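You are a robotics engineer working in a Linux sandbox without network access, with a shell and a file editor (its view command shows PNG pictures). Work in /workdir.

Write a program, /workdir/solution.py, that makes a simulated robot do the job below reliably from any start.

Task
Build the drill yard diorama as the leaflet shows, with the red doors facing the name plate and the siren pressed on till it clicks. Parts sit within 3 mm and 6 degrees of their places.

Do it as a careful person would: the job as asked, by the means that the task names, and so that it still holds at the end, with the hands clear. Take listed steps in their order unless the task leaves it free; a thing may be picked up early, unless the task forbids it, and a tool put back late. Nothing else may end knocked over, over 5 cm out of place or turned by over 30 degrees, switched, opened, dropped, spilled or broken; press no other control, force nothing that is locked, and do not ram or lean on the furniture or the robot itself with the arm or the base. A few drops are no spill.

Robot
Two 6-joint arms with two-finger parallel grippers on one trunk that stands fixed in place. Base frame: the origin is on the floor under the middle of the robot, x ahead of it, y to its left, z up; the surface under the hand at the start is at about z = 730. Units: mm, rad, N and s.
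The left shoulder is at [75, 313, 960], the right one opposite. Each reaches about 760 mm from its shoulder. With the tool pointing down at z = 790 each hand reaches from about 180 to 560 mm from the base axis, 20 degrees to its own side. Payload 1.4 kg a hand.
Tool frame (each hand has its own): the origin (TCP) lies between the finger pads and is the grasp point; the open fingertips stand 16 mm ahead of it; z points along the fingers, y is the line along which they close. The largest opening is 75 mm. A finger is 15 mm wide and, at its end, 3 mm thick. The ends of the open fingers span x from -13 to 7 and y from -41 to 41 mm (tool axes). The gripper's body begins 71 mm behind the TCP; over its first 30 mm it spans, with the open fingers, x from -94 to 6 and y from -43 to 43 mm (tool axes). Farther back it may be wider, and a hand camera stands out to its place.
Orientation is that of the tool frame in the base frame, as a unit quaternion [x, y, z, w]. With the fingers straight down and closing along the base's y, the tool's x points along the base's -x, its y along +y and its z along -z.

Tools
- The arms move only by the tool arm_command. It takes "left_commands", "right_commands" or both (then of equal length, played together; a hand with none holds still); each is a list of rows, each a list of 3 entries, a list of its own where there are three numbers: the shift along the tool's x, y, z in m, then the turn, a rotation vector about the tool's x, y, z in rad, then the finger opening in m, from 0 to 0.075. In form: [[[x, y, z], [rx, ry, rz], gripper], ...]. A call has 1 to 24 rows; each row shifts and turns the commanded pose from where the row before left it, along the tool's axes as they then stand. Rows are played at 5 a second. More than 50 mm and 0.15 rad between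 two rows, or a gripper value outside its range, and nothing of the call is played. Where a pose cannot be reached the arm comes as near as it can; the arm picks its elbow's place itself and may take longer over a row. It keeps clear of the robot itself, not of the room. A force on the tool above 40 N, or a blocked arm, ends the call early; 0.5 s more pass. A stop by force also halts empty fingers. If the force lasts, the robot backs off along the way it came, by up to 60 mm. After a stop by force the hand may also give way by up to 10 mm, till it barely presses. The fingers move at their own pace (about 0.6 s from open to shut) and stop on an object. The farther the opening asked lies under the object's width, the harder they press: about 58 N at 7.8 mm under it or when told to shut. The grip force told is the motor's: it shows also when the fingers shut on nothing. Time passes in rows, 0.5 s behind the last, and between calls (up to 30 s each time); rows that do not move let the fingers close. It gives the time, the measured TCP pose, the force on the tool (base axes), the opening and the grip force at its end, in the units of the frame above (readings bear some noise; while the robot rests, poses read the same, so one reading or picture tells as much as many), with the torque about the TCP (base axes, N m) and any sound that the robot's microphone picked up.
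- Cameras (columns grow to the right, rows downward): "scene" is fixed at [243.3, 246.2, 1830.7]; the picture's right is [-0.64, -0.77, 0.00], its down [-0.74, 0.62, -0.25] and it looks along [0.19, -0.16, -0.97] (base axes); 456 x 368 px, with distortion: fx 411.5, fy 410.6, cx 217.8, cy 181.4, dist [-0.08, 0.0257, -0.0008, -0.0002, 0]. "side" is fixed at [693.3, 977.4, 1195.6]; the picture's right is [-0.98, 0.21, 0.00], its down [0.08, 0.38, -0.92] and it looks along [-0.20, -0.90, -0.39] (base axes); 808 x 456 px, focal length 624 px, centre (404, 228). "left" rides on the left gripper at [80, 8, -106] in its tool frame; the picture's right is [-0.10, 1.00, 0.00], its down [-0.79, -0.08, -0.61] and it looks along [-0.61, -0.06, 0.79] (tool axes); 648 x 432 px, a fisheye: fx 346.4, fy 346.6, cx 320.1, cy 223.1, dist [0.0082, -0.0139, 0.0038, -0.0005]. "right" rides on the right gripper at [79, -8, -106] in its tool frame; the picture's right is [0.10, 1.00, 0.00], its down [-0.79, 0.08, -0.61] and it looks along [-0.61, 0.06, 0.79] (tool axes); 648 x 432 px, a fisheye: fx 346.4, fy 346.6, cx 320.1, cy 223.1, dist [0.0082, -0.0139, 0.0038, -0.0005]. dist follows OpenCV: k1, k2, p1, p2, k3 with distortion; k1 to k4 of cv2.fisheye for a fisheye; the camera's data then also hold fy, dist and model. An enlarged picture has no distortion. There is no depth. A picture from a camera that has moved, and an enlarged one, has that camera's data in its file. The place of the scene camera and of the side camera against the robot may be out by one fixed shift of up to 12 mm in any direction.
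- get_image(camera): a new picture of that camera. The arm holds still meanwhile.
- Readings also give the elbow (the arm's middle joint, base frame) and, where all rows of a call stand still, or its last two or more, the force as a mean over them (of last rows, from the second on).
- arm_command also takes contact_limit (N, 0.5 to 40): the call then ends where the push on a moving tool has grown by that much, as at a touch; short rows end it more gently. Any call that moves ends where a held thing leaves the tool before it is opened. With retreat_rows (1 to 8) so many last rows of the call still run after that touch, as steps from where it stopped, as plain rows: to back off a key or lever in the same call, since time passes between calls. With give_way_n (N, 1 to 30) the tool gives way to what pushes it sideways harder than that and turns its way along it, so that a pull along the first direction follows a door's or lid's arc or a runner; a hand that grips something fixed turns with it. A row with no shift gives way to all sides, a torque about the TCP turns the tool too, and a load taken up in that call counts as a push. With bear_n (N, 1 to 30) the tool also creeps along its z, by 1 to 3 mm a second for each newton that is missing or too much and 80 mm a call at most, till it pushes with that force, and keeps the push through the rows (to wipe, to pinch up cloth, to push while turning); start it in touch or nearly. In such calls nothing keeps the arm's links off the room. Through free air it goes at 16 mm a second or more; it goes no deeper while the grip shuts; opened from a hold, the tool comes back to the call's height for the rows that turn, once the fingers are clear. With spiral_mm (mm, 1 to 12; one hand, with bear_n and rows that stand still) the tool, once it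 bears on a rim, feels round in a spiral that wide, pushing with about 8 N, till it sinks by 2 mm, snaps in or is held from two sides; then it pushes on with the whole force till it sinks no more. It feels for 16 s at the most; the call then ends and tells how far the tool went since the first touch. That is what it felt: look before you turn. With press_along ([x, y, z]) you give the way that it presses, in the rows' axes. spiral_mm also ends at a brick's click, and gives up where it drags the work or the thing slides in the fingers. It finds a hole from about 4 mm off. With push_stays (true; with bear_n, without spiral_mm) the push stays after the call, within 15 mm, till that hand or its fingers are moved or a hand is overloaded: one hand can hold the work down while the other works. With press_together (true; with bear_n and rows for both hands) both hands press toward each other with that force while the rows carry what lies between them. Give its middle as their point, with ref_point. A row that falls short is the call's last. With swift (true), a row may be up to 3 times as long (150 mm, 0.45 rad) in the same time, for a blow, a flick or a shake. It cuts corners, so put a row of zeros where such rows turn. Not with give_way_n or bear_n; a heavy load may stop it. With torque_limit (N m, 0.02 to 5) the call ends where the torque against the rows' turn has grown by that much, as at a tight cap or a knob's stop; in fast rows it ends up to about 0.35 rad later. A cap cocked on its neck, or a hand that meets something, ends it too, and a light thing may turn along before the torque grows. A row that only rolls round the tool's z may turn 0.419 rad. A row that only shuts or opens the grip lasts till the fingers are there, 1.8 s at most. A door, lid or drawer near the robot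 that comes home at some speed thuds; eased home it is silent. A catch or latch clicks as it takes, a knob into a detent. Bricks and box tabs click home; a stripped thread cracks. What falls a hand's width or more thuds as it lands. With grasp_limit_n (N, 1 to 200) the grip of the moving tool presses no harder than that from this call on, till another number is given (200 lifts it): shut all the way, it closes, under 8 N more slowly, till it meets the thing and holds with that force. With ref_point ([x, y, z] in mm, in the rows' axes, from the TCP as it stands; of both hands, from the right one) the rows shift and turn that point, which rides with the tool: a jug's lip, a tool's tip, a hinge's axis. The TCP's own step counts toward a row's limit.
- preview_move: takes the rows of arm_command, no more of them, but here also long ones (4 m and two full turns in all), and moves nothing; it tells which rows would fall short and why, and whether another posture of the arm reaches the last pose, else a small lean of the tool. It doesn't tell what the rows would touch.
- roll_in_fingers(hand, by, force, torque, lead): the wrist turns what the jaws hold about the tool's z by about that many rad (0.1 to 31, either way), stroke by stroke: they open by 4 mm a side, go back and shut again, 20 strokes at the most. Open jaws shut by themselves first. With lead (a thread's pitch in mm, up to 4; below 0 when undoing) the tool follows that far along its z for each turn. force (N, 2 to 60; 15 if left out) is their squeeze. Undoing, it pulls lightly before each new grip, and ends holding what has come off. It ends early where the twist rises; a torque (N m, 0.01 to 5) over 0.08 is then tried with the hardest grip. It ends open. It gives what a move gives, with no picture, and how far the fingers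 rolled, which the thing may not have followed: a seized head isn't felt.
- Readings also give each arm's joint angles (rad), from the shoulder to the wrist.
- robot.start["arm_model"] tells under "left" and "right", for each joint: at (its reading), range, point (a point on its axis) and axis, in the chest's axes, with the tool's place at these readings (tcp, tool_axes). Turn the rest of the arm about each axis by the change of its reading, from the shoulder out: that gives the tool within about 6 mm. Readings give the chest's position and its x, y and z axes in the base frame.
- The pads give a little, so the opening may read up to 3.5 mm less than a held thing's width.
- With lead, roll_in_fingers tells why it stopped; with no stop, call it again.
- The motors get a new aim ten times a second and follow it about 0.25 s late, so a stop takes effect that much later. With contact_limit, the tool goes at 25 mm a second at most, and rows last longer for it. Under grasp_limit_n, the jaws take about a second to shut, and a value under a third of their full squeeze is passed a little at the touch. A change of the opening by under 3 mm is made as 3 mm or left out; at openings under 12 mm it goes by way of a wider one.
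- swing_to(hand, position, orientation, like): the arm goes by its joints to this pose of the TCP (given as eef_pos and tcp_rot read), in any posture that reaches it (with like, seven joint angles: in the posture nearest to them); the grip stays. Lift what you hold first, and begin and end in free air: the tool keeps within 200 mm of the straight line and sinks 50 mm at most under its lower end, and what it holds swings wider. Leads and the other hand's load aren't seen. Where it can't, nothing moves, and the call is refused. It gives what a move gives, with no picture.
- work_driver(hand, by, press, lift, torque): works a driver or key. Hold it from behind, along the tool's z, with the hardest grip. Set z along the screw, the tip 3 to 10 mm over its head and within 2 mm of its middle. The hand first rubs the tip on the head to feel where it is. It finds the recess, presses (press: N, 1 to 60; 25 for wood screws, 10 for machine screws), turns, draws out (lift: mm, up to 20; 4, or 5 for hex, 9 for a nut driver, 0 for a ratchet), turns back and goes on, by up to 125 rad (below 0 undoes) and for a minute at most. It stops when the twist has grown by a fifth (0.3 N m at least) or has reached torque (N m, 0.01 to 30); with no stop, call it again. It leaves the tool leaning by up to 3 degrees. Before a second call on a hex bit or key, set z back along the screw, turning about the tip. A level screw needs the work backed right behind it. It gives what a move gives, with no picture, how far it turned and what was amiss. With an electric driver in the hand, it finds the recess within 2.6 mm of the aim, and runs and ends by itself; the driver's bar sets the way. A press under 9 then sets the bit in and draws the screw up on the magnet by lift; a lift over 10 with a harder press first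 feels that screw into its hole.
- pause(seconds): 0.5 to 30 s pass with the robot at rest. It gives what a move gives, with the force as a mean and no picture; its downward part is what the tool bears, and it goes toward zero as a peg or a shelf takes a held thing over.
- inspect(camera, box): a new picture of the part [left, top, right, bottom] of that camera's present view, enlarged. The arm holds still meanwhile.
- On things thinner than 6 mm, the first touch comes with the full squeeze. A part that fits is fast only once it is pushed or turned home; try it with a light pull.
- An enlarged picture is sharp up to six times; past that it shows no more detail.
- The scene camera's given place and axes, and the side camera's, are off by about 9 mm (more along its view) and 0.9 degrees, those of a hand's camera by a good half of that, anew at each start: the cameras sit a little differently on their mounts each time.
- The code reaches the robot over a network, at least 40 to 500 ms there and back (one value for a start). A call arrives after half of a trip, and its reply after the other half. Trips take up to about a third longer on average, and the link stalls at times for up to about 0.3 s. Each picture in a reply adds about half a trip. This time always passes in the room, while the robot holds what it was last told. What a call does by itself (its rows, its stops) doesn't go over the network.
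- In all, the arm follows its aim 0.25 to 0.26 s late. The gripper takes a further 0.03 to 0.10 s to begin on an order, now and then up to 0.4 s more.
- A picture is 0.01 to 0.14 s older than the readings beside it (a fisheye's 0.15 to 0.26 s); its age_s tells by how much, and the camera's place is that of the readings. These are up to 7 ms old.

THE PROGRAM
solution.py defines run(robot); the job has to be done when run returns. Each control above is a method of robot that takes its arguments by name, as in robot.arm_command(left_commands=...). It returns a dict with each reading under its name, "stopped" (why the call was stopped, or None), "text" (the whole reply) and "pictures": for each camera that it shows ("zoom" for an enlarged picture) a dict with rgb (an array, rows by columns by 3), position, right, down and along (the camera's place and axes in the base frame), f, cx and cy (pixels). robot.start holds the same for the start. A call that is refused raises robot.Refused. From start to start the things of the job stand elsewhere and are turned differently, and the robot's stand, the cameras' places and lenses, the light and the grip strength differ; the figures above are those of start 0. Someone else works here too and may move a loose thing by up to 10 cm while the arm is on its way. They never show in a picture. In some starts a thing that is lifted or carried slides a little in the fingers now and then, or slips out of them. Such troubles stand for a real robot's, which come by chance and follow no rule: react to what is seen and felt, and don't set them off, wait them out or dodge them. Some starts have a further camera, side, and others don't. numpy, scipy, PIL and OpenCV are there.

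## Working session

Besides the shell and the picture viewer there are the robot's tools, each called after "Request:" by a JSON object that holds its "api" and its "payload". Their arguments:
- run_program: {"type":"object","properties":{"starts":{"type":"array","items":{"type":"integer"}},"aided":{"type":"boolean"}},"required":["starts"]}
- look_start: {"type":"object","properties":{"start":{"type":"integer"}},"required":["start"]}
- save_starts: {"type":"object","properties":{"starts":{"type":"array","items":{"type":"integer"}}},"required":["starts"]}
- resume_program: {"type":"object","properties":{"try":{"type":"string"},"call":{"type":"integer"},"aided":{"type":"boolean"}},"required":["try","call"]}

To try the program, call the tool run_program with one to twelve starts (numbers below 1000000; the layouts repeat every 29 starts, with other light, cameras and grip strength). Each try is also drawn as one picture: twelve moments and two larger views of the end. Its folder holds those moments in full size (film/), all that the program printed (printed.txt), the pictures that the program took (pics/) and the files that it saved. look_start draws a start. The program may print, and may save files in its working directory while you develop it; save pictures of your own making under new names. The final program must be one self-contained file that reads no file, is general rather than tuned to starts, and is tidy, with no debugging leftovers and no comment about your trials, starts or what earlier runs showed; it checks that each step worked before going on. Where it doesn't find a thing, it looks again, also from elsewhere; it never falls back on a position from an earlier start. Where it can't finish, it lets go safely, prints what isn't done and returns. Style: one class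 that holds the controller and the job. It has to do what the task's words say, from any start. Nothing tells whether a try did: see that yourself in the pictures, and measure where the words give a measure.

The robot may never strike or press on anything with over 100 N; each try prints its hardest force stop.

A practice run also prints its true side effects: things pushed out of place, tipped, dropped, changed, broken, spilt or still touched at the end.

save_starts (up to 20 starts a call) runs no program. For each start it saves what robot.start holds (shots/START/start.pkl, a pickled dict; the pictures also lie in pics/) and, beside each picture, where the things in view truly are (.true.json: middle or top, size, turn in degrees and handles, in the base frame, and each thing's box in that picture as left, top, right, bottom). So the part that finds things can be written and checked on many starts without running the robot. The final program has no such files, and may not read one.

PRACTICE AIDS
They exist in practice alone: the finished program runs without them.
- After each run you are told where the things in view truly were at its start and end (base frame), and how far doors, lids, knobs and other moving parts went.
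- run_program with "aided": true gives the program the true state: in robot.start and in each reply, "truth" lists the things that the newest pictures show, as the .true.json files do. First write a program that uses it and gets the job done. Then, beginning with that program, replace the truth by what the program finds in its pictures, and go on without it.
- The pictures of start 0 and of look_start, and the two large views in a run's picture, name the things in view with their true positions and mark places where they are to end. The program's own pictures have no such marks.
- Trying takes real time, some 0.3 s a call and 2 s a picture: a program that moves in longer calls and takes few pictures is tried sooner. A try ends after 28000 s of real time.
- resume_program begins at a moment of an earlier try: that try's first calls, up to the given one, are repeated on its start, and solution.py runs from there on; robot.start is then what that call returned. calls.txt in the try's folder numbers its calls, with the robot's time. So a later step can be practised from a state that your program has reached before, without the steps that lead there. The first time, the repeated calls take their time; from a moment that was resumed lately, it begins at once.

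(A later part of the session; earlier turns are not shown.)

```bash
cd /workdir; cat src/e_belief.py src/f_motion.py
```

```text
# ---------------------------------------------------------------- the job

JOINT_OFFSETS = np.array([0.8, 2, 2, 2.4, 0.8, 2.4]) * DEG  # how far a joint may lie from its reading
JOINT_PLAY = np.array([0.12, 0.12, 0.14, 0.16, 0.14, 0.25]) * DEG  # the part of that which changes with each move
FRICTION = np.array([6, 16, 11, 11, 11, 11]) / 1000  # how far a joint trails its command
JERK = np.array([1.5, 3, 4, 2.5, 2.5, 2.5]) / 1000  # how exactly it stops
PARKED = {"left": (0.6, -0.36, 2.2, 1.3, 0, -0.8), "right": (-0.1, -0.36, 2.2, 1.3, 0, -0.8)}
CARRYING_GRIP, PRESSING_GRIP = 25, 58  # N
REGRASP = 6  # the cost of setting a part down on the way, against those of strain and of narrow gaps
WORKPLACE = (470, 270)  # half the length and width of the area around the board in which parts are sought


class Builder:
    """Builds the diorama with whichever arm suits each part.

    Arms, cameras and things are nodes, each with a pose in its parent's frame. One Kalman filter holds the
    doubt about them all, so every picture both places the things and corrects the arms' readings.
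    """

    def __init__(self, robot):
        self.robot = robot
        self.nodes, self.doubt = [], np.zeros((0, 0))
        self.arms = [self.add_arm(name) for name in SIDES]
        self.scene = self.add_camera("scene", None, spread(12, 0.7))
        self.trunk = self.add_thing(TRUNK, known=True)
        self.board = self.add_thing(BOARD)
        self.table, self.base = self.add_thing(TABLE, self.board), self.add_thing(BASE, self.board)
        self.leaflet = self.add_thing(LEAFLET)
        self.parts = [self.add_thing(sort)
                      for sort in (BUTT, SHELL, ROOF, STOREY, STOREY, STOREY, DECK, SIREN, POST, POST)]
        self.steps = []
        for sort, below, site, depth in STEPS:
            self.steps.append(Bag(sort=sort, below=None if below is None else self.steps[below], site=shift(site),
                                  depth=depth, part=None))

    # ------------------------------------------------------------ what is where

    def add_node(self, doubt, parent=None, **traits):
        slot = slice(len(self.doubt), len(self.doubt) + len(doubt))
        self.doubt = block_diag(self.doubt, doubt)
        self.nodes.append(Bag(**{"T": np.eye(4), "side": 0, "sort": None, **traits}, slot=slot, parent=parent))
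        return self.nodes[-1]

    def add_arm(self, name):
        arm = self.add_node(np.diag(np.r_[JOINT_OFFSETS, JOINT_PLAY] ** 2), name=name, side=SIDES[name],
                            errors=np.zeros(12), lead=np.array([-FRICTION, FRICTION]), opening=75.0, load=None)
        self.read(arm, self.robot.start)
        arm.command = arm.joints
        arm.camera = self.add_camera(name, arm, spread(4.6, 0.4))
        return arm

    def add_camera(self, name, arm, doubt):
        lens = view_of(self.robot.start["pictures"][name])
        T = inv(tool_at(arm.side, arm.joints)) @ lens.T if arm else lens.T
        return self.add_node(doubt, arm, name=name, lens=lens, T=T, mount=T)

    def add_thing(self, sort, parent=None, known=False):
        return self.add_node(spread(0.01, 0.001), parent, sort=sort, plain=sort, known=known,
                             faces=np.zeros((4, 3)), hints=[], sought=False, clicked=False)

    def posture(self, arm):
        return arm.joints + arm.errors[:6] + arm.errors[6:]

    def where(self, node):
        if node.side:
            return tool_at(node.side, self.posture(node))
        return self.where(node.parent) @ node.T if node.parent else node.T

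    def move_node(self, node, T, doubt, parent=None):
        """Believe a thing to be at the pose T, with a doubt of its own given in the room's axes."""
        frame = self.where(parent) if parent else np.eye(4)
        axes = np.kron(np.eye(2), frame[:3, :3])
        node.T, node.parent, node.known = inv(frame) @ T, parent, True
        self.doubt[node.slot], self.doubt[:, node.slot] = 0, 0
        self.doubt[node.slot, node.slot] = axes.T @ doubt @ axes

    def loosen(self, node, mm, degrees):
        self.doubt[node.slot, node.slot] += spread(mm, degrees)

    def slopes(self, node, pivot):
        """How a node's pose, as a twist about the pivot, depends on all the filter's unknowns."""
        slopes = self.slopes(node.parent, pivot) if node.parent else np.zeros((6, len(self.doubt)))
        if node.side:
            slopes[:, node.slot] = np.tile(jacobian(node.side, self.posture(node), pivot), 2)
        else:
            R = self.where(node.parent)[:3, :3] if node.parent else np.eye(3)
            slopes[:, node.slot] = np.block([[R, skew(self.where(node)[:3, 3] - pivot) @ R], [0 * R, R]])
        return slopes

    def correct(self, slopes, twist, information):
        """Take in a fit whose prior was the filter's own doubt."""
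        gain = self.doubt @ slopes.T
        prior = slopes @ gain
        change = gain @ np.linalg.solve(prior, twist)
        self.doubt -= gain @ information @ np.linalg.inv(np.eye(6) + prior @ information) @ gain.T
        self.doubt = (self.doubt + self.doubt.T) / 2
        for node in self.nodes:
            if node.side:
                node.errors += change[node.slot]
                continue
            step, axis = change[node.slot], node.T[:3, 2]
            if node.sort and len(node.sort.turns) == ROUND:
                step[3:] -= axis * (axis @ step[3:])
            node.T = about(node.T[:3, 3], step) @ node.T

    def things(self, *without):
        return [node for node in self.nodes if node.sort and node.known and not any(node is n for n in without)]

    def obstacles(self, *without):
        return [(thing.sort, self.where(thing)) for thing in self.things(*without)]

    def scenery(self, camera, *without):
        """All that may show in a camera's picture, as forms with poses."""
        forms = [(sort.form, T) for sort, T in self.obstacles(*without)]
        arm = camera.parent
        return forms + [(fingers(round(arm.width)), self.where(arm))] if arm else forms

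    # ------------------------------------------------------------ moving

    def read(self, arm, reply):
        raw, side = reply[f"{arm.name}_joint angles"], arm.side
        joints = np.array([-side * raw[0], raw[1], raw[3], raw[4], side * (raw[5] - np.pi / 2), side * raw[6]])
        tip = tool_at(side, joints)[:3, 3]
        arm.joints = joints + np.linalg.pinv(jacobian(side, joints, tip)[:3], 0.02) @ (reply[f"{arm.name}_eef_pos"] - tip)
        arm.width, arm.force = reply[f"{arm.name}_grip_width"], np.array(reply[f"{arm.name}_wrist_force"])

    def send(self, arm, commands, **options):
        """Play commanded postures, in as many rows and calls as they need. Returns the replies' text."""
        postures = [arm.command]
        for goal in commands:
            step = twist_between(*tool_at(arm.side, np.array([postures[-1], goal])))
            postures += list(np.linspace(postures[-1], goal, int(max(norm(step[:3]) / 46, norm(step[3:]) / 0.14)) + 2)[1:])
        poses = tool_at(arm.side, np.array(postures))
        rows = [[(T[:3, 3] / 1000).tolist(), turn_of(T).tolist(), arm.opening / 1000] for T in inv(poses[:-1]) @ poses[1:]]
        text = ""
        for first in range(0, len(rows), 24):
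            before = arm.joints
            reply = self.robot.arm_command(**{f"{arm.name}_commands": rows[first:first + 24]}, **options)
            self.read(arm, reply)
            self.shake(arm, np.abs(arm.joints - before))
            arm.command = arm.joints if reply["stopped"] else postures[min(first + 24, len(rows))]
            text += reply["text"]
            if reply["stopped"]:
                raise RuntimeError(f"the {arm.name} arm was stopped: {reply['stopped']}")
        return text

    def shake(self, arm, travel):
        """The farther a joint has moved, the less of what was known about its play still holds."""
        keep = np.exp(-travel / (travel + 0.01) * 0.5 - travel / 0.3)
        play = np.arange(arm.slot.start + 6, arm.slot.stop)
        arm.errors[6:] *= keep
        self.doubt[play] *= keep[:, None]
        self.doubt[:, play] *= keep
        self.doubt[play, play] += (1 - keep**2) * JOINT_PLAY**2

    def follow(self, arm, path, pace=36, free=True, **options):
        """Go along true postures, at so many mm a row, each joint led by as much as its friction holds it back."""
        path = np.vstack([self.posture(arm), path])
        poses = tool_at(arm.side, path)
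        steps = np.array([twist_between(A, B) for A, B in zip(poses, poses[1:])])
        way = np.r_[0, np.cumsum(np.maximum(norm(steps[:, :3]), 280 * norm(steps[:, 3:])) + 1e-6)]
        count = int(way[-1] / pace + 2.2)
        marks = np.cumsum(np.minimum(np.minimum(np.arange(count) + 1.0, count - np.arange(count) - 0.3), 2.2))
        goals = np.array([np.interp(marks / marks[-1] * way[-1], way, angles) for angles in path.T]).T
        goals += arm.joints - path[0]
        senses = np.sign(np.diff(goals, axis=0, prepend=[arm.joints]).round(5))
        commands = goals + arm.lead.mean(0) + senses * (arm.lead[1] - arm.lead[0]) / 2
        text = self.send(arm, [*commands, commands[-1]], **options)
        if free:
            missed = 0.6 * np.clip(goals[-1] - arm.joints, -0.015, 0.015)
            arm.lead += np.array([senses[-1] < 0, senses[-1] > 0]) * missed
            arm.lead = np.clip(arm.lead, np.outer([-2.5, -0.5], FRICTION), np.outer([0.5, 2.5], FRICTION))
        return text

    def line(self, arm, *goals, pace=14, **options):
        """Take the tool straight to a pose, or from pose to pose."""
        poses = [self.where(arm)]
        for T in goals:
            count = int(norm(T[:3, 3] - poses[-1][:3, 3]) / 8) + 2
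            poses += [blend(poses[-1], T, share) for share in np.linspace(0, 1, count)[1:]]
        path = joints_for(arm.side, np.array(poses[1:]))
        if np.isnan(path).any():
            raise RuntimeError(f"the {arm.name} arm does not reach that far")
        self.follow(arm, np.clip(path - self.offsets(arm), LOW, HIGH) + self.offsets(arm), pace, **options)

    def offsets(self, arm):
        return self.posture(arm) - arm.joints

    def nudge(self, arm, node, goal, point, slack):
        """The joint steps that best bring a point of the tool or its load to its goal, and the present miss.

        A joint that starts to move stops inexactly, so those that are not needed stay stuck.
        slack is the miss that does not matter, in mm and degrees: across, up, in tilt and about z.
        """
        now = self.where(node) @ shift(point)
        weights = 1 / np.array([slack[0], slack[0], slack[1], slack[2] * DEG, slack[2] * DEG, slack[3] * DEG])
        miss = twist_between(now, goal @ shift(point)) * weights
        slopes = jacobian(arm.side, self.posture(arm), now[:3, 3]) * weights[:, None]
        options = []
        for used in itertools.product((0, 1), repeat=6):
            columns = slopes * used
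            step = np.linalg.solve(columns.T @ columns + 30 * np.eye(6), columns.T @ miss)
            step = np.clip(arm.joints + step, np.minimum(LOW, arm.joints), np.maximum(HIGH, arm.joints)) - arm.joints
            options.append((((miss - slopes @ step) ** 2).sum() + ((columns * JERK) ** 2).sum(), step))
        return min(options, key=lambda option: option[0])[1], norm(miss)

    def home_in(self, arm, node, goal, point, slack, tries=4):
        """Nudge till the miss is within the slack. Returns how many nudges that took."""
        for done in range(tries):
            step, miss = self.nudge(arm, node, goal, point, slack)
            if miss < 1.2 or not step.any():
                return done
            self.follow(arm, self.posture(arm) + step, pace=8)
        return tries

    def grip(self, arm, opening, **options):
        arm.opening = opening
        self.send(arm, [arm.command] * 2, **options)

    def ease(self, arm):
        """Stop pushing on whatever the tool touches."""
        self.send(arm, [arm.joints + arm.lead.mean(0)] * 2)

    def gaps(self, arm, postures, hand, obstacles):
        """For each posture, the gap between the arm and the obstacles or the other arm at its parking place."""
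        other = next(other for other in self.arms if other is not arm)
        obstacles = obstacles + [(PARKED_HAND, tool_at(other.side, np.array(PARKED[other.name])))]
        return np.concatenate([gap_to(obstacles, *arm_balls(arm.side, batch, hand))
                               for batch in np.array_split(postures, len(postures) // 1000 + 1)])

    def raised(self, arm, joints, z):
        """A posture like the given one with the tool at least so high, drawn in or leant as far as that takes."""
        T = tool_at(arm.side, joints)
        if z <= T[2, 3]:
            return joints
        out, across = spin(Z, joints[0])[:3, :2].T
        changes = list(itertools.product((0, 20, 45, 80, 130, -40), (0, 12, 25, 40)))
        poses = np.array([about(T[:3, 3], np.r_[Z * (z - T[2, 3]) - out * back, -across * lean * DEG]) @ T
                          for back, lean in changes])
        postures = joints_for(arm.side, poses)
        costs = 0.2 * strain(postures - self.offsets(arm)) + np.abs(changes) @ (1 / 50, 1 / 15)
        return postures[costs.argmin()] if np.isfinite(costs.min()) else joints

    def travel(self, arm, goal, opening=None, parking=False):
        """Go to a posture by the lowest way that keeps the arm and its load clear of everything."""
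        if np.isnan(goal).any():
            raise RuntimeError(f"the {arm.name} arm does not reach that far")
        for other in self.arms:
            if other is not arm and not parking:
                self.park(other)
        opening = arm.opening if opening is None else opening
        hand = hand_balls(*((arm.width,) * 2 if arm.load else sorted((arm.width, opening))))
        if arm.load:
            hand = np.r_[hand, np.pad(at(arm.load.T, arm.load.sort.skin), ((0, 0), (0, 1)))]
        start, obstacles = self.posture(arm), self.obstacles(arm.load)
        ends = tool_at(arm.side, np.array([start, goal]))[:, :3, 3]
        ways = []
        for rise in (None, 0, 25, 50, 85, 130, 190):
            stops = [start, goal]
            if rise is not None:
                z = min(ends[:, 2].max() + rise, ends[:, 2].min() + 260)
                stops[1:1] = self.raised(arm, start, z), self.raised(arm, goal, z)
            path = np.vstack([np.linspace(a, b, int(np.abs(b - a).max() / 0.025) + 2) for a, b in zip(stops, stops[1:])])
            gaps = self.gaps(arm, path, hand, obstacles)
            away = norm(tool_at(arm.side, path)[:, None, :2, 3] - ends[:, :2])
            wanted = np.minimum((gaps[[0, -1]] - 2 + 0.2 * away).min(1), 18)
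            ways.append(((gaps - wanted).min(), (gaps - np.minimum(wanted, 5)).min(), path))
            if ways[-1][0] >= 0:
                break
        _, spare, path = max(ways, key=lambda way: min(way[0], 0) + 3 * min(way[1], 0))
        if spare < -2:
            raise RuntimeError(f"the {arm.name} arm has no free way")
        arm.opening = opening
        self.follow(arm, path)

    def park(self, arm):
        goal = np.array(PARKED[arm.name])
        if np.abs(arm.joints - goal).max() > 0.1:
            self.travel(arm, goal + self.offsets(arm), parking=True)
```

```bash
cd /workdir; cat src/g_look.py
```

```text
    # ------------------------------------------------------------ looking

    def picture(self, camera, points=None):
        """A new picture, enlarged on the points if there are any."""
        if points is None:
            picture = self.robot.get_image(camera=camera.name)["pictures"][camera.name]
        else:
            camera.lens.T = self.where(camera)
            pixels, size = project(camera.lens, points), np.array(camera.lens.rgb.shape[1::-1])
            half = np.minimum(max(np.ptp(pixels, axis=0).max() / 2, size[0] / 12), size / 2)
            middle = np.clip((pixels.min(0) + pixels.max(0)) / 2, half, size - half)
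            picture = self.enlarged(camera, middle, half)
        view, arm = view_of(picture), camera.parent
        if arm:
            joints = joints_for(arm.side, view.T @ inv(camera.mount))
            arm.joints = joints if np.abs(joints - arm.joints).max() < 0.05 else arm.joints
        view.T, view.cast = self.where(camera), camera.lens.cast
        return view

    def enlarged(self, camera, middle, half):
        frame = [int(round(edge)) for edge in (*(middle - half), *(middle + half))]
        return self.robot.inspect(camera=camera.name, box=frame)["pictures"]["zoom"]

    def around(self, thing, margin):
        low, high = thing.sort.form.low - margin, thing.sort.form.high + margin
        return at(self.where(thing), list(itertools.product(*zip(low, high))))

    def take_in(self, view, camera, node, form, others, least):
        """Fit a node's form in a picture and, if at least so much of it matches, believe the fit."""
        view.T, T = self.where(camera), self.where(node)
        pivot = T[:3, 3]
        slopes = self.slopes(node, pivot) - self.slopes(camera, pivot)
        result = fit(view, [(form, T)], others, pivot, slopes @ self.doubt @ slopes.T + spread(0.02, 0.005))
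        good = result.match >= least and result.edges >= 12
        if good and node.sort and node.sort.width:
            shown, colours = agreement(view, node.sort, result.motion @ T, others)
            good = shown > 0.1 and colours > 0.55
        if good:
            self.correct(slopes, result.twist, result.information)
            view.T = self.where(camera)
        return good

    def observe(self, view, camera, thing):
        others = self.scenery(camera, thing)
        good = self.take_in(view, camera, thing, thing.sort.form, others, 0.25)
        if good and thing.sort.key == BRICK:
            self.read_faces(view, thing, others)
        return good

    def look(self, camera, *subjects, points=None):
        """Take a picture and fit what it shows. Returns the picture and, for each subject, whether it is there."""
        view = self.picture(camera, points)
        return view, self.study(view, camera, *subjects)

    def study(self, view, camera, *subjects):
        forms = self.scenery(camera)
        balance(view, forms, next(k for k, (form, _) in enumerate(forms) if form is BOARD.form))
        camera.lens.cast = view.cast
        seen = {}
        for thing in (self.base, self.board, *subjects, *(part for part in self.parts if part.known)):
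            if id(thing) not in seen and self.in_view(view, thing):
                seen[id(thing)] = bool(self.observe(view, camera, thing))
        for part in self.parts:
            if camera.parent and seen.get(id(part)) is False and not part.parent.side and self.gone(view, camera, part):
                self.lose(part)
        return [seen.get(id(subject), False) for subject in subjects]

    def gone(self, view, camera, part):
        """Whether a part's place is in plain view and shows something else."""
        T = self.where(part)
        shown, colours = agreement(view, part.sort, T, self.scenery(camera, part))
        return shown > 0.7 and colours < 0.25 and norm(T[:3, 3] - view.T[:3, 3]) < 10 * part.sort.width + 100

    def in_view(self, view, thing):
        return inside(view, project(view, self.around(thing, 0))).any() or not thing.sort.width

    def read_faces(self, view, part, others):
        """Weigh each wall in view as bare, with a window or with doors, by how red it is."""
        T, eye = self.where(part), view.T[:3, 3]
        half = part.sort.form.high[:2].round()
        across = (-5.5, 5.5) if part.plain is STOREY else (-28, -14, 14, 28)
        for face in (0, 1, 2, 3) if part.plain is STOREY else (0, 2):
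            wall = T @ spin(Z, face * np.pi / 2) @ shift(0, -half[1 - face % 2], 0)
            spots = at(wall, [(x + dx, -0.2, z) for x in across for dx in (-2, 0, 2) for z in range(19, 34, 2)])
            rays, distance = unit(spots - eye), norm(spots - eye)
            facing = (rays @ wall[:3, 1]).mean()
            shown = (cast(others, eye, rays)[0] > distance) & inside(view, project(view, spots), 2)
            if facing > 0.17 and shown.mean() > 0.45:
                red = np.median(seen_tints(view, spots[None, shown], 0.5)[0, :, 1])
                weight = min(1, facing * 25 * view.f[0] / distance.mean() / 14) ** 2
                part.faces[face] += weight * ((np.clip(red, 0.1, 0.9) - np.array([0.51, 0.1, 0.9])) / 0.13).clip(-3, 3) ** 2
        self.identify(part)

    def identify(self, part):
        """Tell a storey's sort, or the side of the doors, if the walls seen so far leave no doubt."""
        bare, window, door = part.faces.T
        if part.plain is SHELL:
            options = [(door[k] + bare[2 - k], HOUSE, k) for k in (0, 2)]
        elif part.plain is STOREY:
            options = [(bare.sum() - bare[k] + door[k], GROUND, k) for k in range(4)] + [(window.sum(), WINDOW, 0)]
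        else:
            return
        (least, sort, face), second = sorted(options, key=lambda option: option[0])[:2]
        if second[0] - least > 6:
            part.sort, part.T = sort, part.T @ spin(Z, face * np.pi / 2)
            part.faces = np.roll(part.faces, -face, 0)

    def vantages(self, arm, target, distances):
        """Free postures that have a point in the hand camera's view, and what each costs."""
        poses = [shift(target) @ spin(Z, yaw * DEG) @ spin(Y, -lean * DEG) @ DOWN @ shift(aside, 0, -distance)
                 for yaw in range(-165, 180, 15) for lean in (-15, 0, 15, 30) for aside in (0, 70) for distance in distances]
        postures = joints_for(arm.side, np.array(poses))
        costs = strain(postures - self.offsets(arm))
        postures, costs = postures[costs < 1], costs[costs < 1]
        free = self.gaps(arm, postures, hand_balls(75, 75), self.obstacles()) > 38
        return postures[free], costs[free] + 0.1 * np.abs(postures[free] - self.posture(arm)).max(1)

    def walk_round(self, part):
        """Look at the walls of a part that have not been seen yet."""
        T = self.where(part)
        middle, options = at(T, part.sort.middle), []
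        normals = np.array([(T @ spin(Z, face * np.pi / 2))[:3, 1] for face in range(4)])
        unseen = np.exp(-np.ptp(part.faces, axis=1) / 4) * ((1, 1, 1, 1) if part.sort is STOREY else (1, 0, 1, 0))
        for arm in self.arms:
            postures, costs = self.vantages(arm, middle, (110, 170))
            eyes = at(tool_at(arm.side, postures), arm.camera.T[:3, 3])
            facing = unit(middle - 28 * normals - eyes[:, None])[..., None, :] @ normals[..., None]
            clear = np.array([cast(self.scenery(self.scene, part), middle, unit(eye - middle)[None])[2][0] < 0 for eye in eyes])
            gains = np.clip((facing[..., 0, 0] - 0.17) / 0.25, 0, 1) @ unseen * clear
            options += [(gain - 0.3 * cost + 0.05 * np.random.random(), arm, posture)
                        for gain, cost, posture in zip(gains, costs, postures)]
        if not options:
            raise RuntimeError(f"no hand gets near the {part.sort.name}")
        _, arm, posture = max(options, key=lambda option: option[0])
        self.travel(arm, posture, 75)
        self.check(arm, part)

    def check(self, arm, part):
        """Look closely at a loose part; where it has gone, seek it nearby."""
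        self.loosen(part, 3, 4)
        centre = self.where(part)[:3, 3]
        view, (there,) = self.look(arm.camera, part)
        if not there:
            self.lose(part)
            self.search(view, arm.camera, centre, 160)
            raise RuntimeError(f"the {part.sort.name} is not where it was")
        if part.sort is BUTT or part.sort is SIREN:
            self.reconsider(arm.camera, part)

    def reconsider(self, camera, part):
        """A small round part looks much the same however it lies, so try all its ways in an enlarged picture."""
        view, sort, T = self.picture(camera, self.around(part, 18)), part.sort, self.where(part)
        ways = [way for rest in sort.rests
                for _, way in guesses(view, sort, rest, self.level_at(at(T, sort.middle)), 8, self.ground())]
        ways += [way @ about(sort.middle, np.r_[0, 0, 0, np.pi * X]) for way in (T, *ways) if abs(way[2, 2]) < 0.5]
        others = self.scenery(camera, part)
        score, way = max((self.rate(view, sort, way, others) for way in ways), key=lambda pair: pair[0])
        if score > 1.05 * self.rate(view, sort, T, others)[0] and way[:3, 2] @ T[:3, 2] < 0.9:
            self.move_node(part, way, spread(2, 3), self.board)
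        self.observe(view, camera, part)

    def lose(self, part):
        part.T = self.where(part)
        part.known, part.parent, part.hints, part.sought = False, None, [part.T], False
        part.sort, part.faces = part.plain, np.zeros((4, 3))
        for step in self.steps:
            if step.part is part or step.below and not step.below.part:
                step.part = None

    def ground(self):
        return [(thing.sort.form, self.where(thing)) for thing in (self.table, self.board, self.base)]

    def level_at(self, point):
        """The point on the table, the board or the base that lies over or under a point."""
        top = np.r_[point[:2], TABLE_Z + 100]
        return top - Z * min(cast(self.ground(), top, -Z[None])[0][0], 100)

    def rate(self, view, sort, T, others):
        """Fit a guess. Returns how well it then explains the picture, and the pose."""
        result = fit(view, [(sort.form, T)], others, T[:3, 3], spread((3, 3, 4), (6, 6, 7)), 160)
        shown, colours = agreement(view, sort, result.motion @ T, others)
        return result.match * colours**2 * min(1, shown / 0.6), result.motion @ T

    def search(self, view, camera, centre, half):
        """Find missing parts in a picture, within so far of a centre."""
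        ground = self.ground()
        for ways, least in ((slice(0, 1), 0.33), (slice(None), 0.24)):
            missing, others = [part for part in self.parts if not part.known], self.scenery(camera)
            known = [(form, T) for form, T in others if not any(form is flat for flat, _ in ground)]
            found = []
            for sort in {id(part.sort): part.sort for part in missing}.values():
                poses = [T for part in missing if part.sort is sort for T in part.hints]
                level = np.r_[centre[:2], TABLE_Z + BOARD_HEIGHT + sort.middle[2]]
                for spot in patches(view, sort, level, half, known, 4 + 4 * (sort.key in (BRICK, STONE))):
                    for rest in sort.rests[ways]:
                        drawn = guesses(view, sort, rest, self.level_at(spot), max(0.7 * sort.radius, 12), ground)
                        poses += [T for score, T in drawn if score > 0.3]
                found += [(*self.rate(view, sort, T, others), sort) for T in poses]
            for score, T, sort in sorted(found, key=lambda item: -item[0]):
                part = next((part for part in missing if part.sort is sort and not part.known), None)
                core = at(T, sort.skin * 0.7 + sort.middle * 0.3)[None]
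                if part and score > least and gap_to(self.obstacles(self.board, self.table, self.base), core)[0] > 0:
                    self.move_node(part, T, spread(3, 4), self.board)
                    self.observe(view, camera, part)

    def find_base(self, camera):
        view = self.picture(camera)
        centre = np.array([460, 0, TABLE_Z + BOARD_HEIGHT])
        ground = [(BOARD.form, shift(460, 0, TABLE_Z) @ spin(Z, -np.pi / 2))]
        prior = spread(10, (3, 3, 6)) if camera.parent else spread((8, 8, 3), (0.5, 0.5, 6))
        fits = [(fit(view, [(BASE.form, T)], self.scenery(camera), T[:3, 3], prior), T)
                for _, T in guesses(view, BASE, BASE.rests[0], centre, (200, 300), ground, 5)]
        result, T = max(fits, key=lambda pair: pair[0].match)
        T = result.motion @ T
        T = shift(*T[:2, 3], TABLE_Z) @ spin(Z, np.arctan2(T[1, 0], T[0, 0]))
        self.move_node(self.board, T, spread((25, 25, 5), (0.1, 0.1, 2)))
        self.move_node(self.base, T @ shift(0, 0, BOARD_HEIGHT), spread((1.5, 1.5, 0.1), (0.03, 0.03, 0.4)), self.board)
        self.table.known = True
        if not self.look(camera, self.base, points=None if camera.parent else self.around(self.base, 70))[1][0]:
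            self.board.known = self.base.known = self.table.known = False

    def find_leaflet(self, view, camera):
        """The leaflet is in the arms' way, and its pictures must not be taken for parts."""
        starts = [self.where(self.board) @ shift(x, 0, 0) @ LEAFLET_SITE for x in range(-120, 121, 60)]
        others, prior = self.scenery(camera, self.leaflet), spread((12, 35, 2), (0.1, 1, 6))
        result, T = max(((fit(view, [(LEAFLET.form, T)], others, T[:3, 3], prior), T) for T in starts),
                        key=lambda pair: pair[0].match * min(pair[0].edges, 100))
        if result.match > 0.35:
            self.move_node(self.leaflet, result.motion @ T, spread(5, 1), self.board)

    def overview(self):
        """Search the whole workplace as the scene camera sees it, joined from enlarged pictures."""
        for arm in self.arms:
            self.park(arm)
        whole = self.picture(self.scene)
        size = np.array(whole.rgb.shape[1::-1])
        area = at(self.where(self.board), level_grid(Z * 30, WORKPLACE, 30).reshape(-1, 3))
        pixels = project(whole, area)
        pixels = pixels[inside(whole, pixels)]
        half = size / 2 / np.clip(0.9 * norm(area - whole.T[:3, 3]).mean() / whole.f[0], 1, 6)
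        counts = np.ceil(np.ptp(pixels, axis=0) / (1.9 * half)).astype(int)
        middles = [(pixels.min(0) + pixels.max(0)) / 2 + (np.array(index) - (counts - 1) / 2) * 1.9 * half
                   for index in np.ndindex(*counts)]
        view = mosaic(whole, [view_of(self.enlarged(self.scene, np.clip(middle, half, size - half), half))
                              for middle in middles if (abs(pixels - middle) < half * 0.85).all(1).any()])
        self.study(view, self.scene)
        if not self.leaflet.known:
            self.find_leaflet(view, self.scene)
        self.search(view, self.scene, self.where(self.board)[:3, 3], abs(self.where(self.board)[:2, :2]) @ WORKPLACE)

    def calibrate(self, arm):
        """Find the hand's camera by the fingers, and the joints' offsets by the base from three sides."""
        target, taken = at(self.where(self.base), (-70 * arm.side, 0, BASE_HEIGHT)), []
        for _ in range(3):
            postures, costs = self.vantages(arm, target, (130, 190))
            if not len(postures):
                return
            spans = [norm((postures - other) * (3, 2, 2, 2, 2, 1)) for other in taken]
            taken.append(postures[((np.min(spans, 0) if taken else abs(postures[:, 5])) - 2 * costs).argmax()])
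            self.travel(arm, taken[-1], 75)
            view = self.picture(arm.camera)
            self.take_in(view, arm.camera, arm, fingers(round(arm.width)), self.scenery(self.scene), 0.25)
            self.study(view, arm.camera)
            self.search(view, arm.camera, target, 260)

    def survey(self):
        """Find the base, with a hand's camera if the arms hide it from above, and then all else."""
        for arm in self.arms:
            self.park(arm)
        self.find_base(self.scene)
        for arm in self.arms:
            if not self.base.known:
                self.travel(arm, joints_for(arm.side, shift(340, 50 + 90 * arm.side, 950) @ DOWN))
                self.find_base(arm.camera)
                self.park(arm)
        if not self.base.known:
            raise RuntimeError("the base is not to be seen")
        for post, site in zip(self.parts[-2:], HOLDER_SITES):
            post.hints = [self.where(self.board) @ shift(*site, BOARD_HEIGHT)]
        self.overview()
        for arm in self.arms:
            self.calibrate(arm)

    def seek(self, part):
        """Look for a missing part where it was last, then from above, then all over the workplace."""
        spots = [T[:3, 3] for T in part.hints] + [None]
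        spots += list(at(self.where(self.board), [(x, y, 20) for x in (330, -330, 120, -120) for y in (-110, 110)]))
        for spot in spots:
            if part.known:
                return
            if spot is None:
                self.overview()
                continue
            spot, options = self.level_at(spot), []
            for arm in self.arms:
                postures, costs = self.vantages(arm, spot, (170, 230))
                steep = (tool_at(arm.side, postures) @ arm.camera.T)[:, 2, 2]
                options += [(cost, arm, posture) for cost, posture in zip(costs + 2 * steep, postures)]
            if options:
                _, arm, posture = min(options, key=lambda option: option[0])
                self.travel(arm, posture, 75)
                self.search(self.look(arm.camera)[0], arm.camera, spot, 220)
```

```bash
cd /workdir; cat src/h_plan.py src/i_hands.py src/j_job.py; cat dev/rec.py dev/tail_dev.py dev/trace.py dev/lib.py dev/ed.py dev/replay.py
```

```text
    # ------------------------------------------------------------ planning

    def costs_at(self, arm, part, places, grasps, least=1.2):
        """What each grasp costs at each place, in each of the part's like turns; infinite where it cannot be made."""
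        tools = places[:, None, None] @ part.sort.turns[:, None] @ grasps
        size, tools = tools.shape[:3], tools.reshape(-1, 4, 4)
        costs = np.where(tools[:, 2, 2] < 0.1, 1.5 * (1 + tools[:, 2, 2]), np.inf)
        still = np.eye(4)
        stages = ((still, still), (still, shift(0, 0, -45)), (shift(0, 0, 24), still))
        for lift, back in stages:
            left = np.isfinite(costs)
            costs[left] += 0.4 * strain(joints_for(arm.side, lift @ tools[left] @ back) - self.offsets(arm))
        hand, obstacles = hand_balls(part.sort.width, opening_for(part.sort)), self.obstacles(part)
        for lift, back in stages:
            left = np.isfinite(costs)
            gaps = self.gaps(arm, joints_for(arm.side, lift @ tools[left] @ back), hand, obstacles)
            costs[left] += np.where(gaps > least, 2.5 * np.maximum(1 - gaps / 10, 0) ** 2, np.inf)
        return costs.reshape(size)

    def stations(self, part):
        """Free places on the board where a part can be set down to be taken anew, lying or standing."""
        sort, board = part.sort, self.where(self.board)
        spots = at(board, [(x, y, BOARD_HEIGHT) for x in range(-330, 331, 15) for y in range(-120, 121, 15)])
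        room = gap_to(self.obstacles(part, self.board, self.table), spots[:, None] + Z * 15, most=200)
        edge = (BOARD.form.high[:2] - abs(at(inv(board), spots)[:, :2])).min(1)
        holder = norm(spots[:, :2] - at(board, (*np.mean(HOLDER_SITES, 0), 0))[:2]) - 50
        reach = norm(sort.form.high[:2])
        merit = np.minimum(np.minimum(room, holder) - reach, 45) - 0.03 * norm(spots[:, :2] - (330, 0))
        merit[(np.minimum(room, holder) < reach + 8) | (edge < 0.7 * reach + 4)] = -np.inf
        chosen = []
        while len(chosen) < 10 and np.isfinite(merit.max()):
            chosen.append(spots[merit.argmax()])
            merit[norm(spots - chosen[-1]) < 65] = -np.inf
        upright = self.where(part)[2, 2] > 0.9 and not part.parent.side
        rests = sort.rests[:1] if upright else [T for T in sort.rests if abs(T[2, 2]) < 0.1 or T[2, 2] > 0.9]
        return [shift(spot) @ spin(Z, yaw * DEG) @ shift(-at(rest, sort.middle) * (1, 1, 0)) @ rest
                for spot in chosen for rest in rests
                for yaw in range(0, 360 // len(sort.turns) if rest[2, 2] > 0.9 else 360, 30)]

    def route(self, part, step, staged):
        """The places for a part, its seat first, and what remains to be paid from each place and from each hold."""
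        places = np.array([self.seat(step)] + (self.stations(part) if staged else []))
        grasps = grasps_of(part.sort)
        costs = np.array([self.costs_at(arm, part, places, grasps.holds).min(1) for arm in self.arms])
        remaining = np.r_[0, np.full(len(places) - 1, np.inf)]
        for _ in range(4):
            onward = (costs + remaining[:, None]).min(1) + grasps.costs
            remaining[1:] = (costs + onward[:, None]).min((0, 2))[1:] + REGRASP
        return Bag(places=places, remaining=remaining, onward=onward)

    def plan_pick(self, part, step):
        """The arm, the tool's pose in the part's frame for taking it, and the hold that this gives."""
        grasps = grasps_of(part.sort)
        here = np.array([self.costs_at(arm, part, self.where(part)[None], grasps.takes)[0] for arm in self.arms])
        for staged in (False, True):
            costs = here + grasps.extra + self.route(part, step, staged).onward[:, None, grasps.settled]
            if costs.min() < REGRASP + 2:
                break
        if not np.isfinite(costs.min()):
            raise RuntimeError(f"no hand can take the {part.sort.name} to its place")
        side, way, grasp = np.unravel_index(costs.argmin(), costs.shape)
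        way = part.sort.turns[way]
        return self.arms[side], way @ grasps.takes[grasp], way @ grasps.holds[grasps.settled[grasp]]

    def plan_put(self, arm, step):
        """Where the load goes, held as it is: the node that bears it and the pose in that node's frame."""
        part = arm.load
        for staged in (False, True):
            route = self.route(part, step, True) if staged else Bag(places=self.seat(step)[None], remaining=np.zeros(1))
            costs = self.costs_at(arm, part, route.places, inv(part.T)[None], 0)[..., 0] + route.remaining[:, None]
            if costs.min() < REGRASP + 2:
                break
        if not np.isfinite(costs.min()):
            raise RuntimeError(f"there is no place for the {part.sort.name}")
        place, way = np.unravel_index(costs.argmin(), costs.shape)
        bearer = self.board if place else self.bearer(step)
        return bearer, inv(self.where(bearer)) @ route.places[place] @ part.sort.turns[way]

    def bearer(self, step):
        return step.below.part if step.below else self.base

    def seat(self, step):
        return self.where(self.bearer(step)) @ step.site

    # ------------------------------------------------------------ handling

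    def backed(self, part, tool):
        """The tool's pose, in a part's frame, drawn back till the fingertips are clear of the part."""
        return tool @ shift(0, 0, -min(34 - at(inv(tool), part.sort.corners)[:, 2].min(), 65))

    def pick(self, part, step):
        sort = part.sort
        for _ in range(3):
            arm, take, hold = self.plan_pick(part, step)
            planned = self.where(part)
            self.travel(arm, joints_for(arm.side, planned @ self.backed(part, take)), opening_for(sort))
            self.check(arm, part)
            if part.sort is not sort:
                raise RuntimeError(f"that is no {sort.name}")
            if close(planned, self.where(part), 8, 8) and np.isfinite(
                    self.costs_at(arm, part, self.where(part)[None], take[None], 0.5)[0, 0, 0]):
                break
        else:
            raise RuntimeError(f"the {sort.name} is hard to get at")
        self.line(arm, self.where(part) @ self.backed(part, take), shift(0, 0, 3) @ self.where(part) @ take)
        self.loosen(part, 1, 1.5)
        if not self.look(arm.camera, part)[1][0]:
            raise RuntimeError(f"the {sort.name} is not between the fingers")
        self.home_in(arm, arm, self.where(part) @ take, PINCH, (1.3, 1, 2, 2))
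        self.grip(arm, 0, grasp_limit_n=CARRYING_GRIP)
        if not -4.5 < arm.width - sort.width < 7:
            raise RuntimeError(f"the fingers have not met the {sort.name}")
        doubt = spread(1.5, 2) if np.allclose(take, hold) else spread(5, 7)
        self.move_node(part, self.where(arm) @ inv(hold), doubt, arm)
        arm.load = part
        self.line(arm, shift(0, 0, 24) @ self.where(arm))
        self.see_load(arm)

    def see_load(self, arm, *beside, slide=1.0):
        """Find how the load lies in the fingers now; it may have slid or swung."""
        part = arm.load
        self.loosen(part, slide * np.array([2.5, 0.6, 2.5]), slide * np.array([2, 5, 2]))
        view, there = self.look(arm.camera, *beside, part)
        if not there[-1]:
            ways = [self.where(arm) @ about(PINCH, np.r_[0, 0, 0, Y * swing * DEG]) @ part.T for swing in range(-90, 91, 12)]
            ways += [shift(0, 0, -drop) @ self.where(part) for drop in (6, 12, 18)]
            others = self.scenery(arm.camera, part)
            score, T = max((self.rate(view, part.sort, way, others) for way in ways), key=lambda pair: pair[0])
            if score < 0.16:
                raise RuntimeError(f"the {part.sort.name} is not to be seen in the fingers")
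            self.move_node(part, T, spread(2, 3), arm)
            self.observe(view, arm.camera, part)
        if not all(thing.known for thing in beside):
            raise RuntimeError(f"the place for the {part.sort.name} has gone")

    def put(self, arm, step):
        """Set the load into its seat or, if it is not held rightly for that, down on the board."""
        part = arm.load

        def goal(height):
            return shift(0, 0, height) @ self.where(bearer) @ site

        for _ in range(3):
            bearer, site = self.plan_put(arm, step)
            depth, planned = 0 if bearer is self.board else step.depth, part.T
            self.travel(arm, joints_for(arm.side, goal(depth + 14) @ inv(part.T)))
            self.see_load(arm, bearer)
            if close(planned, part.T, 4, 6):
                break
        slack = np.array([0.6, 1.3, 1.2, 1 if len(part.sort.turns) < ROUND else 6]) * (1 if depth else 2)
        for _ in range(4):
            self.line(arm, goal(depth + 4) @ inv(part.T))
            for _ in range(4):
                self.see_load(arm, bearer, slide=0.4)
                if not self.home_in(arm, part, goal(depth + 2.5), np.zeros(3), slack):
                    break
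            down, _ = self.nudge(arm, part, goal(-2), np.zeros(3), slack)
            self.follow(arm, self.posture(arm) + down, pace=4, free=False)
            self.see_load(arm, bearer)
            if step.sort is SIREN and depth and norm(self.where(part)[:2, 3] - goal(0)[:2, 3]) < 2:
                self.press(arm)
                self.see_load(arm, bearer)
            if close(self.where(part), goal(0), 2.5 if depth else 6, 4):
                return self.release(arm, bearer)
        raise RuntimeError(f"the {part.sort.name} does not go into its place")

    def press(self, arm):
        """Push the load straight down, harder and harder, till it clicks."""
        part = arm.load
        self.grip(arm, 0, grasp_limit_n=PRESSING_GRIP)
        for force in range(4, 40, 3):
            torques = -force * jacobian(arm.side, self.posture(arm), self.where(part)[:3, 3])[2]
            part.clicked = "click" in self.send(arm, [arm.joints + arm.lead.mean(0) + torques / STIFFNESS] * 2)
            if part.clicked:
                break
        self.ease(arm)

    def release(self, arm, bearer):
        part = arm.load
        self.ease(arm)
        T, tool = self.where(part), inv(part.T)
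        self.grip(arm, opening_for(part.sort))
        self.move_node(part, T, spread(1.5, 2), bearer)
        arm.load = None
        self.line(arm, self.where(part) @ self.backed(part, tool))
        self.check(arm, part)

    def withdraw(self, arm):
        """After a setback: write off a load that has gone, and get the hand into free air."""
        if arm.load and arm.width < 3:
            self.lose(arm.load)
            arm.load = None
        if not arm.load and arm.opening < 30:
            self.grip(arm, min(75, max(arm.width + 20, 35)))
        T = self.where(arm)
        if np.abs(arm.joints - PARKED[arm.name]).max() > 0.1:
            self.line(arm, shift(0, 0, 20) @ T if arm.load else shift(0, 0, 8) @ T @ shift(0, 0, -45))

    # ------------------------------------------------------------ the steps

    def candidates(self, step):
        """The parts not yet built in that may be the one for a step, likeliest first."""
        plain = {id(HOUSE): SHELL, id(GROUND): STOREY, id(WINDOW): STOREY}.get(id(step.sort), step.sort)
        parts = [part for part in self.parts
                 if (part.sort is step.sort or part.sort is plain) and not any(part is s.part for s in self.steps)]
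        seat = self.seat(step)[:3, 3]
        return sorted(parts, key=lambda part: (
            not part.known, part.sort is not step.sort,
            -part.faces[:, 1].sum() * (step.sort is GROUND), norm(self.where(part)[:3, 3] - seat)))

    def seated(self, part, step):
        """Tick a step off if the part sits in its place."""
        for way in self.seat(step) @ part.sort.turns:
            spun = len(part.sort.turns) == ROUND
            T = self.where(part)
            if close(T, way, 2.4, 9 if spun else 4) and T[2, 2] > np.cos(4 * DEG) and (step.sort is not SIREN or part.clicked):
                self.move_node(part, way, spread((0.4, 0.4, 0.2), (0.2, 0.2, 0.8)), self.bearer(step))
                step.part = part
        return step.part is part

    def advance(self, step):
        """Do the next thing that a step needs."""
        arm = next((arm for arm in self.arms if arm.load), None)
        if arm:
            return self.put(arm, step)
        parts = self.candidates(step)
        if not parts:
            for part in self.parts:
                if part.plain is STOREY and not any(part is s.part for s in self.steps):
                    part.sort, part.faces = STOREY, np.zeros((4, 3))
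            raise RuntimeError(f"none of the storeys looks like a {step.sort.name}")
        part = parts[0]
        lost = next((other for other in self.parts if not other.known and not other.sought), None)
        if part.known and part.sort is step.sort and self.seated(part, step):
            return
        if lost or not part.known:
            (lost or part).sought = True
            self.seek(lost or part)
        elif part.sort is not step.sort:
            self.walk_round(part)
        else:
            self.pick(part, step)

    def review(self):
        """Look the whole diorama over from the front."""
        arm = self.arms[0]
        postures, costs = self.vantages(arm, at(self.where(self.base), (0, -40, 70)), (170, 230))
        facing = (tool_at(arm.side, postures) @ arm.camera.T)[:, :3, 2] @ self.where(self.base)[:3, 1]
        self.travel(arm, postures[(costs - 2 * facing).argmin()])
        self.look(arm.camera)
        self.park(arm)

    def build(self):
        setbacks, reviewed = 0, False
        self.survey()
        for _ in range(120):
            step = next((step for step in self.steps if not step.part), None)
            if setbacks > 20 or reviewed and not step:
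                break
            try:
                reviewed = False
                if step:
                    self.advance(step)
                else:
                    self.review()
                    reviewed = True
            except (RuntimeError, self.robot.Refused) as trouble:
                print(f"Trying again: {trouble}")
                setbacks += 1
                for arm in self.arms:
                    self.withdraw(arm)
"""Recording proxy and replay for development."""
import pickle, time, numpy as np, zlib
class Rec:
    def __init__(s,robot):
        s.r=robot; s.start=robot.start; s.Refused=robot.Refused; s.f=open('log.pk','wb'); s.n=0; s.time=0; s.truth={}; s.put(('start',None,robot.start))
    def put(s,x):
        pickle.dump(zlib.compress(pickle.dumps(x),1),s.f); s.f.flush()
        s.time=x[2].get('time',s.time); s.last=x[2]
    def __getattr__(s,name):
        def call(**k):
            r=getattr(s.r,name)(**k); s.n+=1; s.put((name,k,r)); return r
        return call
def load(d):
    f=open(d+'/log.pk','rb'); L=[]
    while True:
        try: L.append(pickle.loads(zlib.decompress(pickle.load(f))))
        except EOFError: return L


def run(robot):
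    import sys, time, traceback; sys.path.insert(0,'/workdir/dev')
    import rec
    exec(open('/workdir/dev/trace.py').read(),globals())
    t0=time.time(); r=rec.Rec(robot); B,say=traced(r); b=B(r)
    try: b.build()
    except Exception: say(traceback.format_exc()); print(traceback.format_exc()[-300:])
    print('done',sum(bool(s.part) for s in b.steps),'real %d sim %d'%(time.time()-t0,r.time))
"""Development tracer: exec'd in the solution's namespace."""
import time as _t, traceback as _tb, pickle as _pk
_NAMES={'tower ground storey':'ground storey','tower window storey':'window storey','tower roof deck':'roof deck','model pump house':'pump house','pump house roof':'roof','model water butt':'water butt','model lantern post':'lantern post','model siren':'siren','diorama base':'base'}
def traced(robot,out='trace.txt'):
    np.set_printoptions(precision=1,suppress=True,linewidth=200)
    F=open(out,'w'); D=[0]
    def say(*a): print('%3d %5.0f'%(robot.n,robot.time),' '*D[0],*a,file=F,flush=True)
    def nm(a):
        if isinstance(a,Bag): return a.name if hasattr(a,'name') else a.sort.name if getattr(a,'sort',None) else ''
        return ''
    class Traced(Builder):
        pass
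    def wrap(name,after=None):
        f=getattr(Builder,name)
        def g(s,*a,**k):
            say(name,*[nm(x) for x in a]); D[0]+=1
            try: r=f(s,*a,**k)
            except Exception as e:
                if D[0]==1: say('!!',repr(e))
                raise
            finally: D[0]-=1
            if after: after(s,r,*a)
            return r
        setattr(Traced,name,g)
    for n in 'survey seek walk_round pick put press release withdraw review overview lose reconsider'.split(): wrap(n)
    def tilt(T): return np.arccos(np.clip(-T[2,2],-1,1))/DEG
    wrap('plan_pick',lambda s,r,part,step: say('  ->',r[0].name,'at',s.where(part)[:3,3],'pinch',at(r[1],PINCH),'tilt %.0f'%tilt(s.where(part)@r[1]),'askew'*(not np.allclose(r[1],r[2]))))
    wrap('plan_put',lambda s,r,arm,step: say('  ->',r[0].sort.name,(s.where(r[0])@r[1])[:3,3],'tilt %.0f'%tilt(s.where(r[0])@r[1]@inv(arm.load.T))))
    fits=[]; fit0=globals().get('_fit0') or fit; globals()['_fit0']=fit0
    def fit1(*a,**k):
        r=fit0(*a,**k); fits.append(r); return r
    globals()['fit']=fit1
    line=[]
    def take_in(s,view,camera,node,*a):
        g=Builder.take_in(s,view,camera,node,*a); r=fits[-1]; del fits[:]
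        if r.edges>=12 and (node.parent is camera.parent or not g or norm(r.twist[:3])>1.5 or node is s.base or any(node is x for x in s._subj)):
            line.append('%s%s %.2f/%.0f %.1fmm %.1fd'%('' if g else 'NO ',nm(node)[:6],r.match,r.edges,norm(r.twist[:3]),norm(r.twist[3:])/DEG))
        return g
    Traced.take_in=take_in; Traced._subj=()
    def study(s,view,camera,*subj):
        s._subj=subj; del line[:]; r=Builder.study(s,view,camera,*subj); say('see',camera.name,'; '.join(line))
        _pk.dump((robot.n,view.T,view.f,view.c,[(t.sort.name,s.where(t)) for t in s.things()],camera.parent and (s.where(camera.parent),camera.parent.width)),S); S.flush()
        return r
    Traced.study=study; S=open(out+'.pk','wb')
    def nudge(s,arm,node,goal,point,slack):
        r=Builder.nudge(s,arm,node,goal,point,slack); t=twist_between(s.where(node)@shift(point),goal@shift(point))
        say('  miss',t[:3],t[3:]/DEG,'%.1f'%r[1],'step',(r[0]*1000).round().astype(int),'F',arm.force); return r
    Traced.nudge=nudge
    def grip(s,arm,o,**k): Builder.grip(s,arm,o,**k); say('grip',o,'->',arm.width)
    Traced.grip=grip
    def send(s,arm,c,**k):
        t=Builder.send(s,arm,c,**k); snd=[l for l in t.split('\n') if 'sound' in l.lower() or 'hear' in l.lower()]
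        if snd or norm(arm.force)>7: say('  F',arm.force,s.where(arm)[:3,3],*snd)
        return t
    Traced.send=send
    def search(s,*a):
        was=[p.known for p in s.parts]; Builder.search(s,*a)
        new=[(p.sort.name,at(s.where(p),p.sort.middle).round().astype(int).tolist(),round(float(s.where(p)[2,2]),2)) for p,w in zip(s.parts,was) if p.known and not w]
        if new: say('found',*new)
    Traced.search=search
    def seated(s,part,step):
        t=min((twist_between(w,s.where(part)) for w in s.seat(step)@part.sort.turns),key=lambda t:norm(t[3:]))
        r=Builder.seated(s,part,step)
        if norm(t[:3])<30: say('SEATED' if r else 'NOT seated',part.sort.name,t[:3],t[3:]/DEG)
        return r
    Traced.seated=seated
    return Traced,say
import sys,glob,pickle,time
sys.path.insert(0,'/workdir/dev')
exec(compile(''.join(open(f).read() for f in sorted(glob.glob('/workdir/src/[a-y]_*.py'))),'/tmp/all.py','exec'))
open('/tmp/all.py','w').write(''.join(open(f).read() for f in sorted(glob.glob('/workdir/src/[a-y]_*.py'))))
from mont import mont
import kin,tru
np.set_printoptions(precision=2,suppress=True,linewidth=170)
def overlay(view,things,others=(),crop=None,up=1,gamma=.8,size=600):
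    e=edge_points(view,list(things),list(others),1,4000)
    im=(255*(view.rgb/255.)**gamma).astype('u1'); u=project(view,e.points)
    if crop and len(u):
        c=(u.min(0)+u.max(0))/2; h=(u.max(0)-u.min(0)).max()*crop/2
        k=size/(2*h); M=np.array([[k,0,size/2-k*c[0]],[0,k,size/2-k*c[1]]])
        im=cv2.warpAffine(im,M,(size,size),flags=cv2.INTER_CUBIC); u=u*k+M[:,2]
    elif up>1:
        im=cv2.resize(im,None,fx=up,fy=up,interpolation=cv2.INTER_CUBIC); u=(u+.5)*up-.5
    for p in u: cv2.circle(im,(int(p[0]*16),int(p[1]*16)),10,(0,255,255),-1,cv2.LINE_AA,4)
    return im
def render(view,things,k=2):
    h,w=view.rgb.shape[:2]; px=np.stack(np.meshgrid(np.arange(0,w,k),np.arange(0,h,k)),-1)
    r=rays_through(view,px).reshape(-1,3)
    return np.vstack([cast(things,view.T[:3,3],r[i:i+20000])[1] for i in range(0,len(r),20000)]).reshape(px.shape[0],-1,3).astype('u1')
NAMES={'tower ground storey':GROUND,'tower window storey':WINDOW,'tower roof deck':DECK,'model pump house':HOUSE,'pump house roof':ROOF,'model water butt':BUTT,'model lantern post':POST,'model siren':SIREN,'diorama base':BASE}
def world(truth):
    out=[]
    for t in truth:
        if t['name'] in NAMES:
            k=NAMES[t['name']]; R=spin(Z,t['yaw']*DEG)
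            if t['tilt']>45: R=R@spin(X,t['tilt']*DEG)
            out.append((k,shift(t['centre'])@R@shift(-k.middle)))
    B=[T for n,T in out if n is BASE][0]@shift(0,0,-9)
    return out+[(BOARD,B),(TABLE,B)]
def sub(p,a,b):
    p='/workdir/src/'+p+'.py'; s=open(p).read(); assert a in s,(p,a); open(p,'w').write(s.replace(a,b))
def cut(p,a,b,new):
    p='/workdir/src/'+p+'.py'; s=open(p).read(); i=s.index(a); j=s.index(b,i) if b else len(s); open(p,'w').write(s[:i]+new+s[j:])
"""Replays a log: replies are returned in order, whatever the commands."""
import rec
class Replay:
    Refused=RuntimeError
    def __init__(s,d):
        s.L=rec.load(d); s.start=s.L[0][2]; s.i=0; s.time=0
    def __getattr__(s,name):
        def call(**k):
            s.i+=1
            if s.i>=len(s.L): raise EOFError
            n,kk,r=s.L[s.i]
            assert n==name,(s.i,n,name)
            s.last=r
            return r
        return call
```

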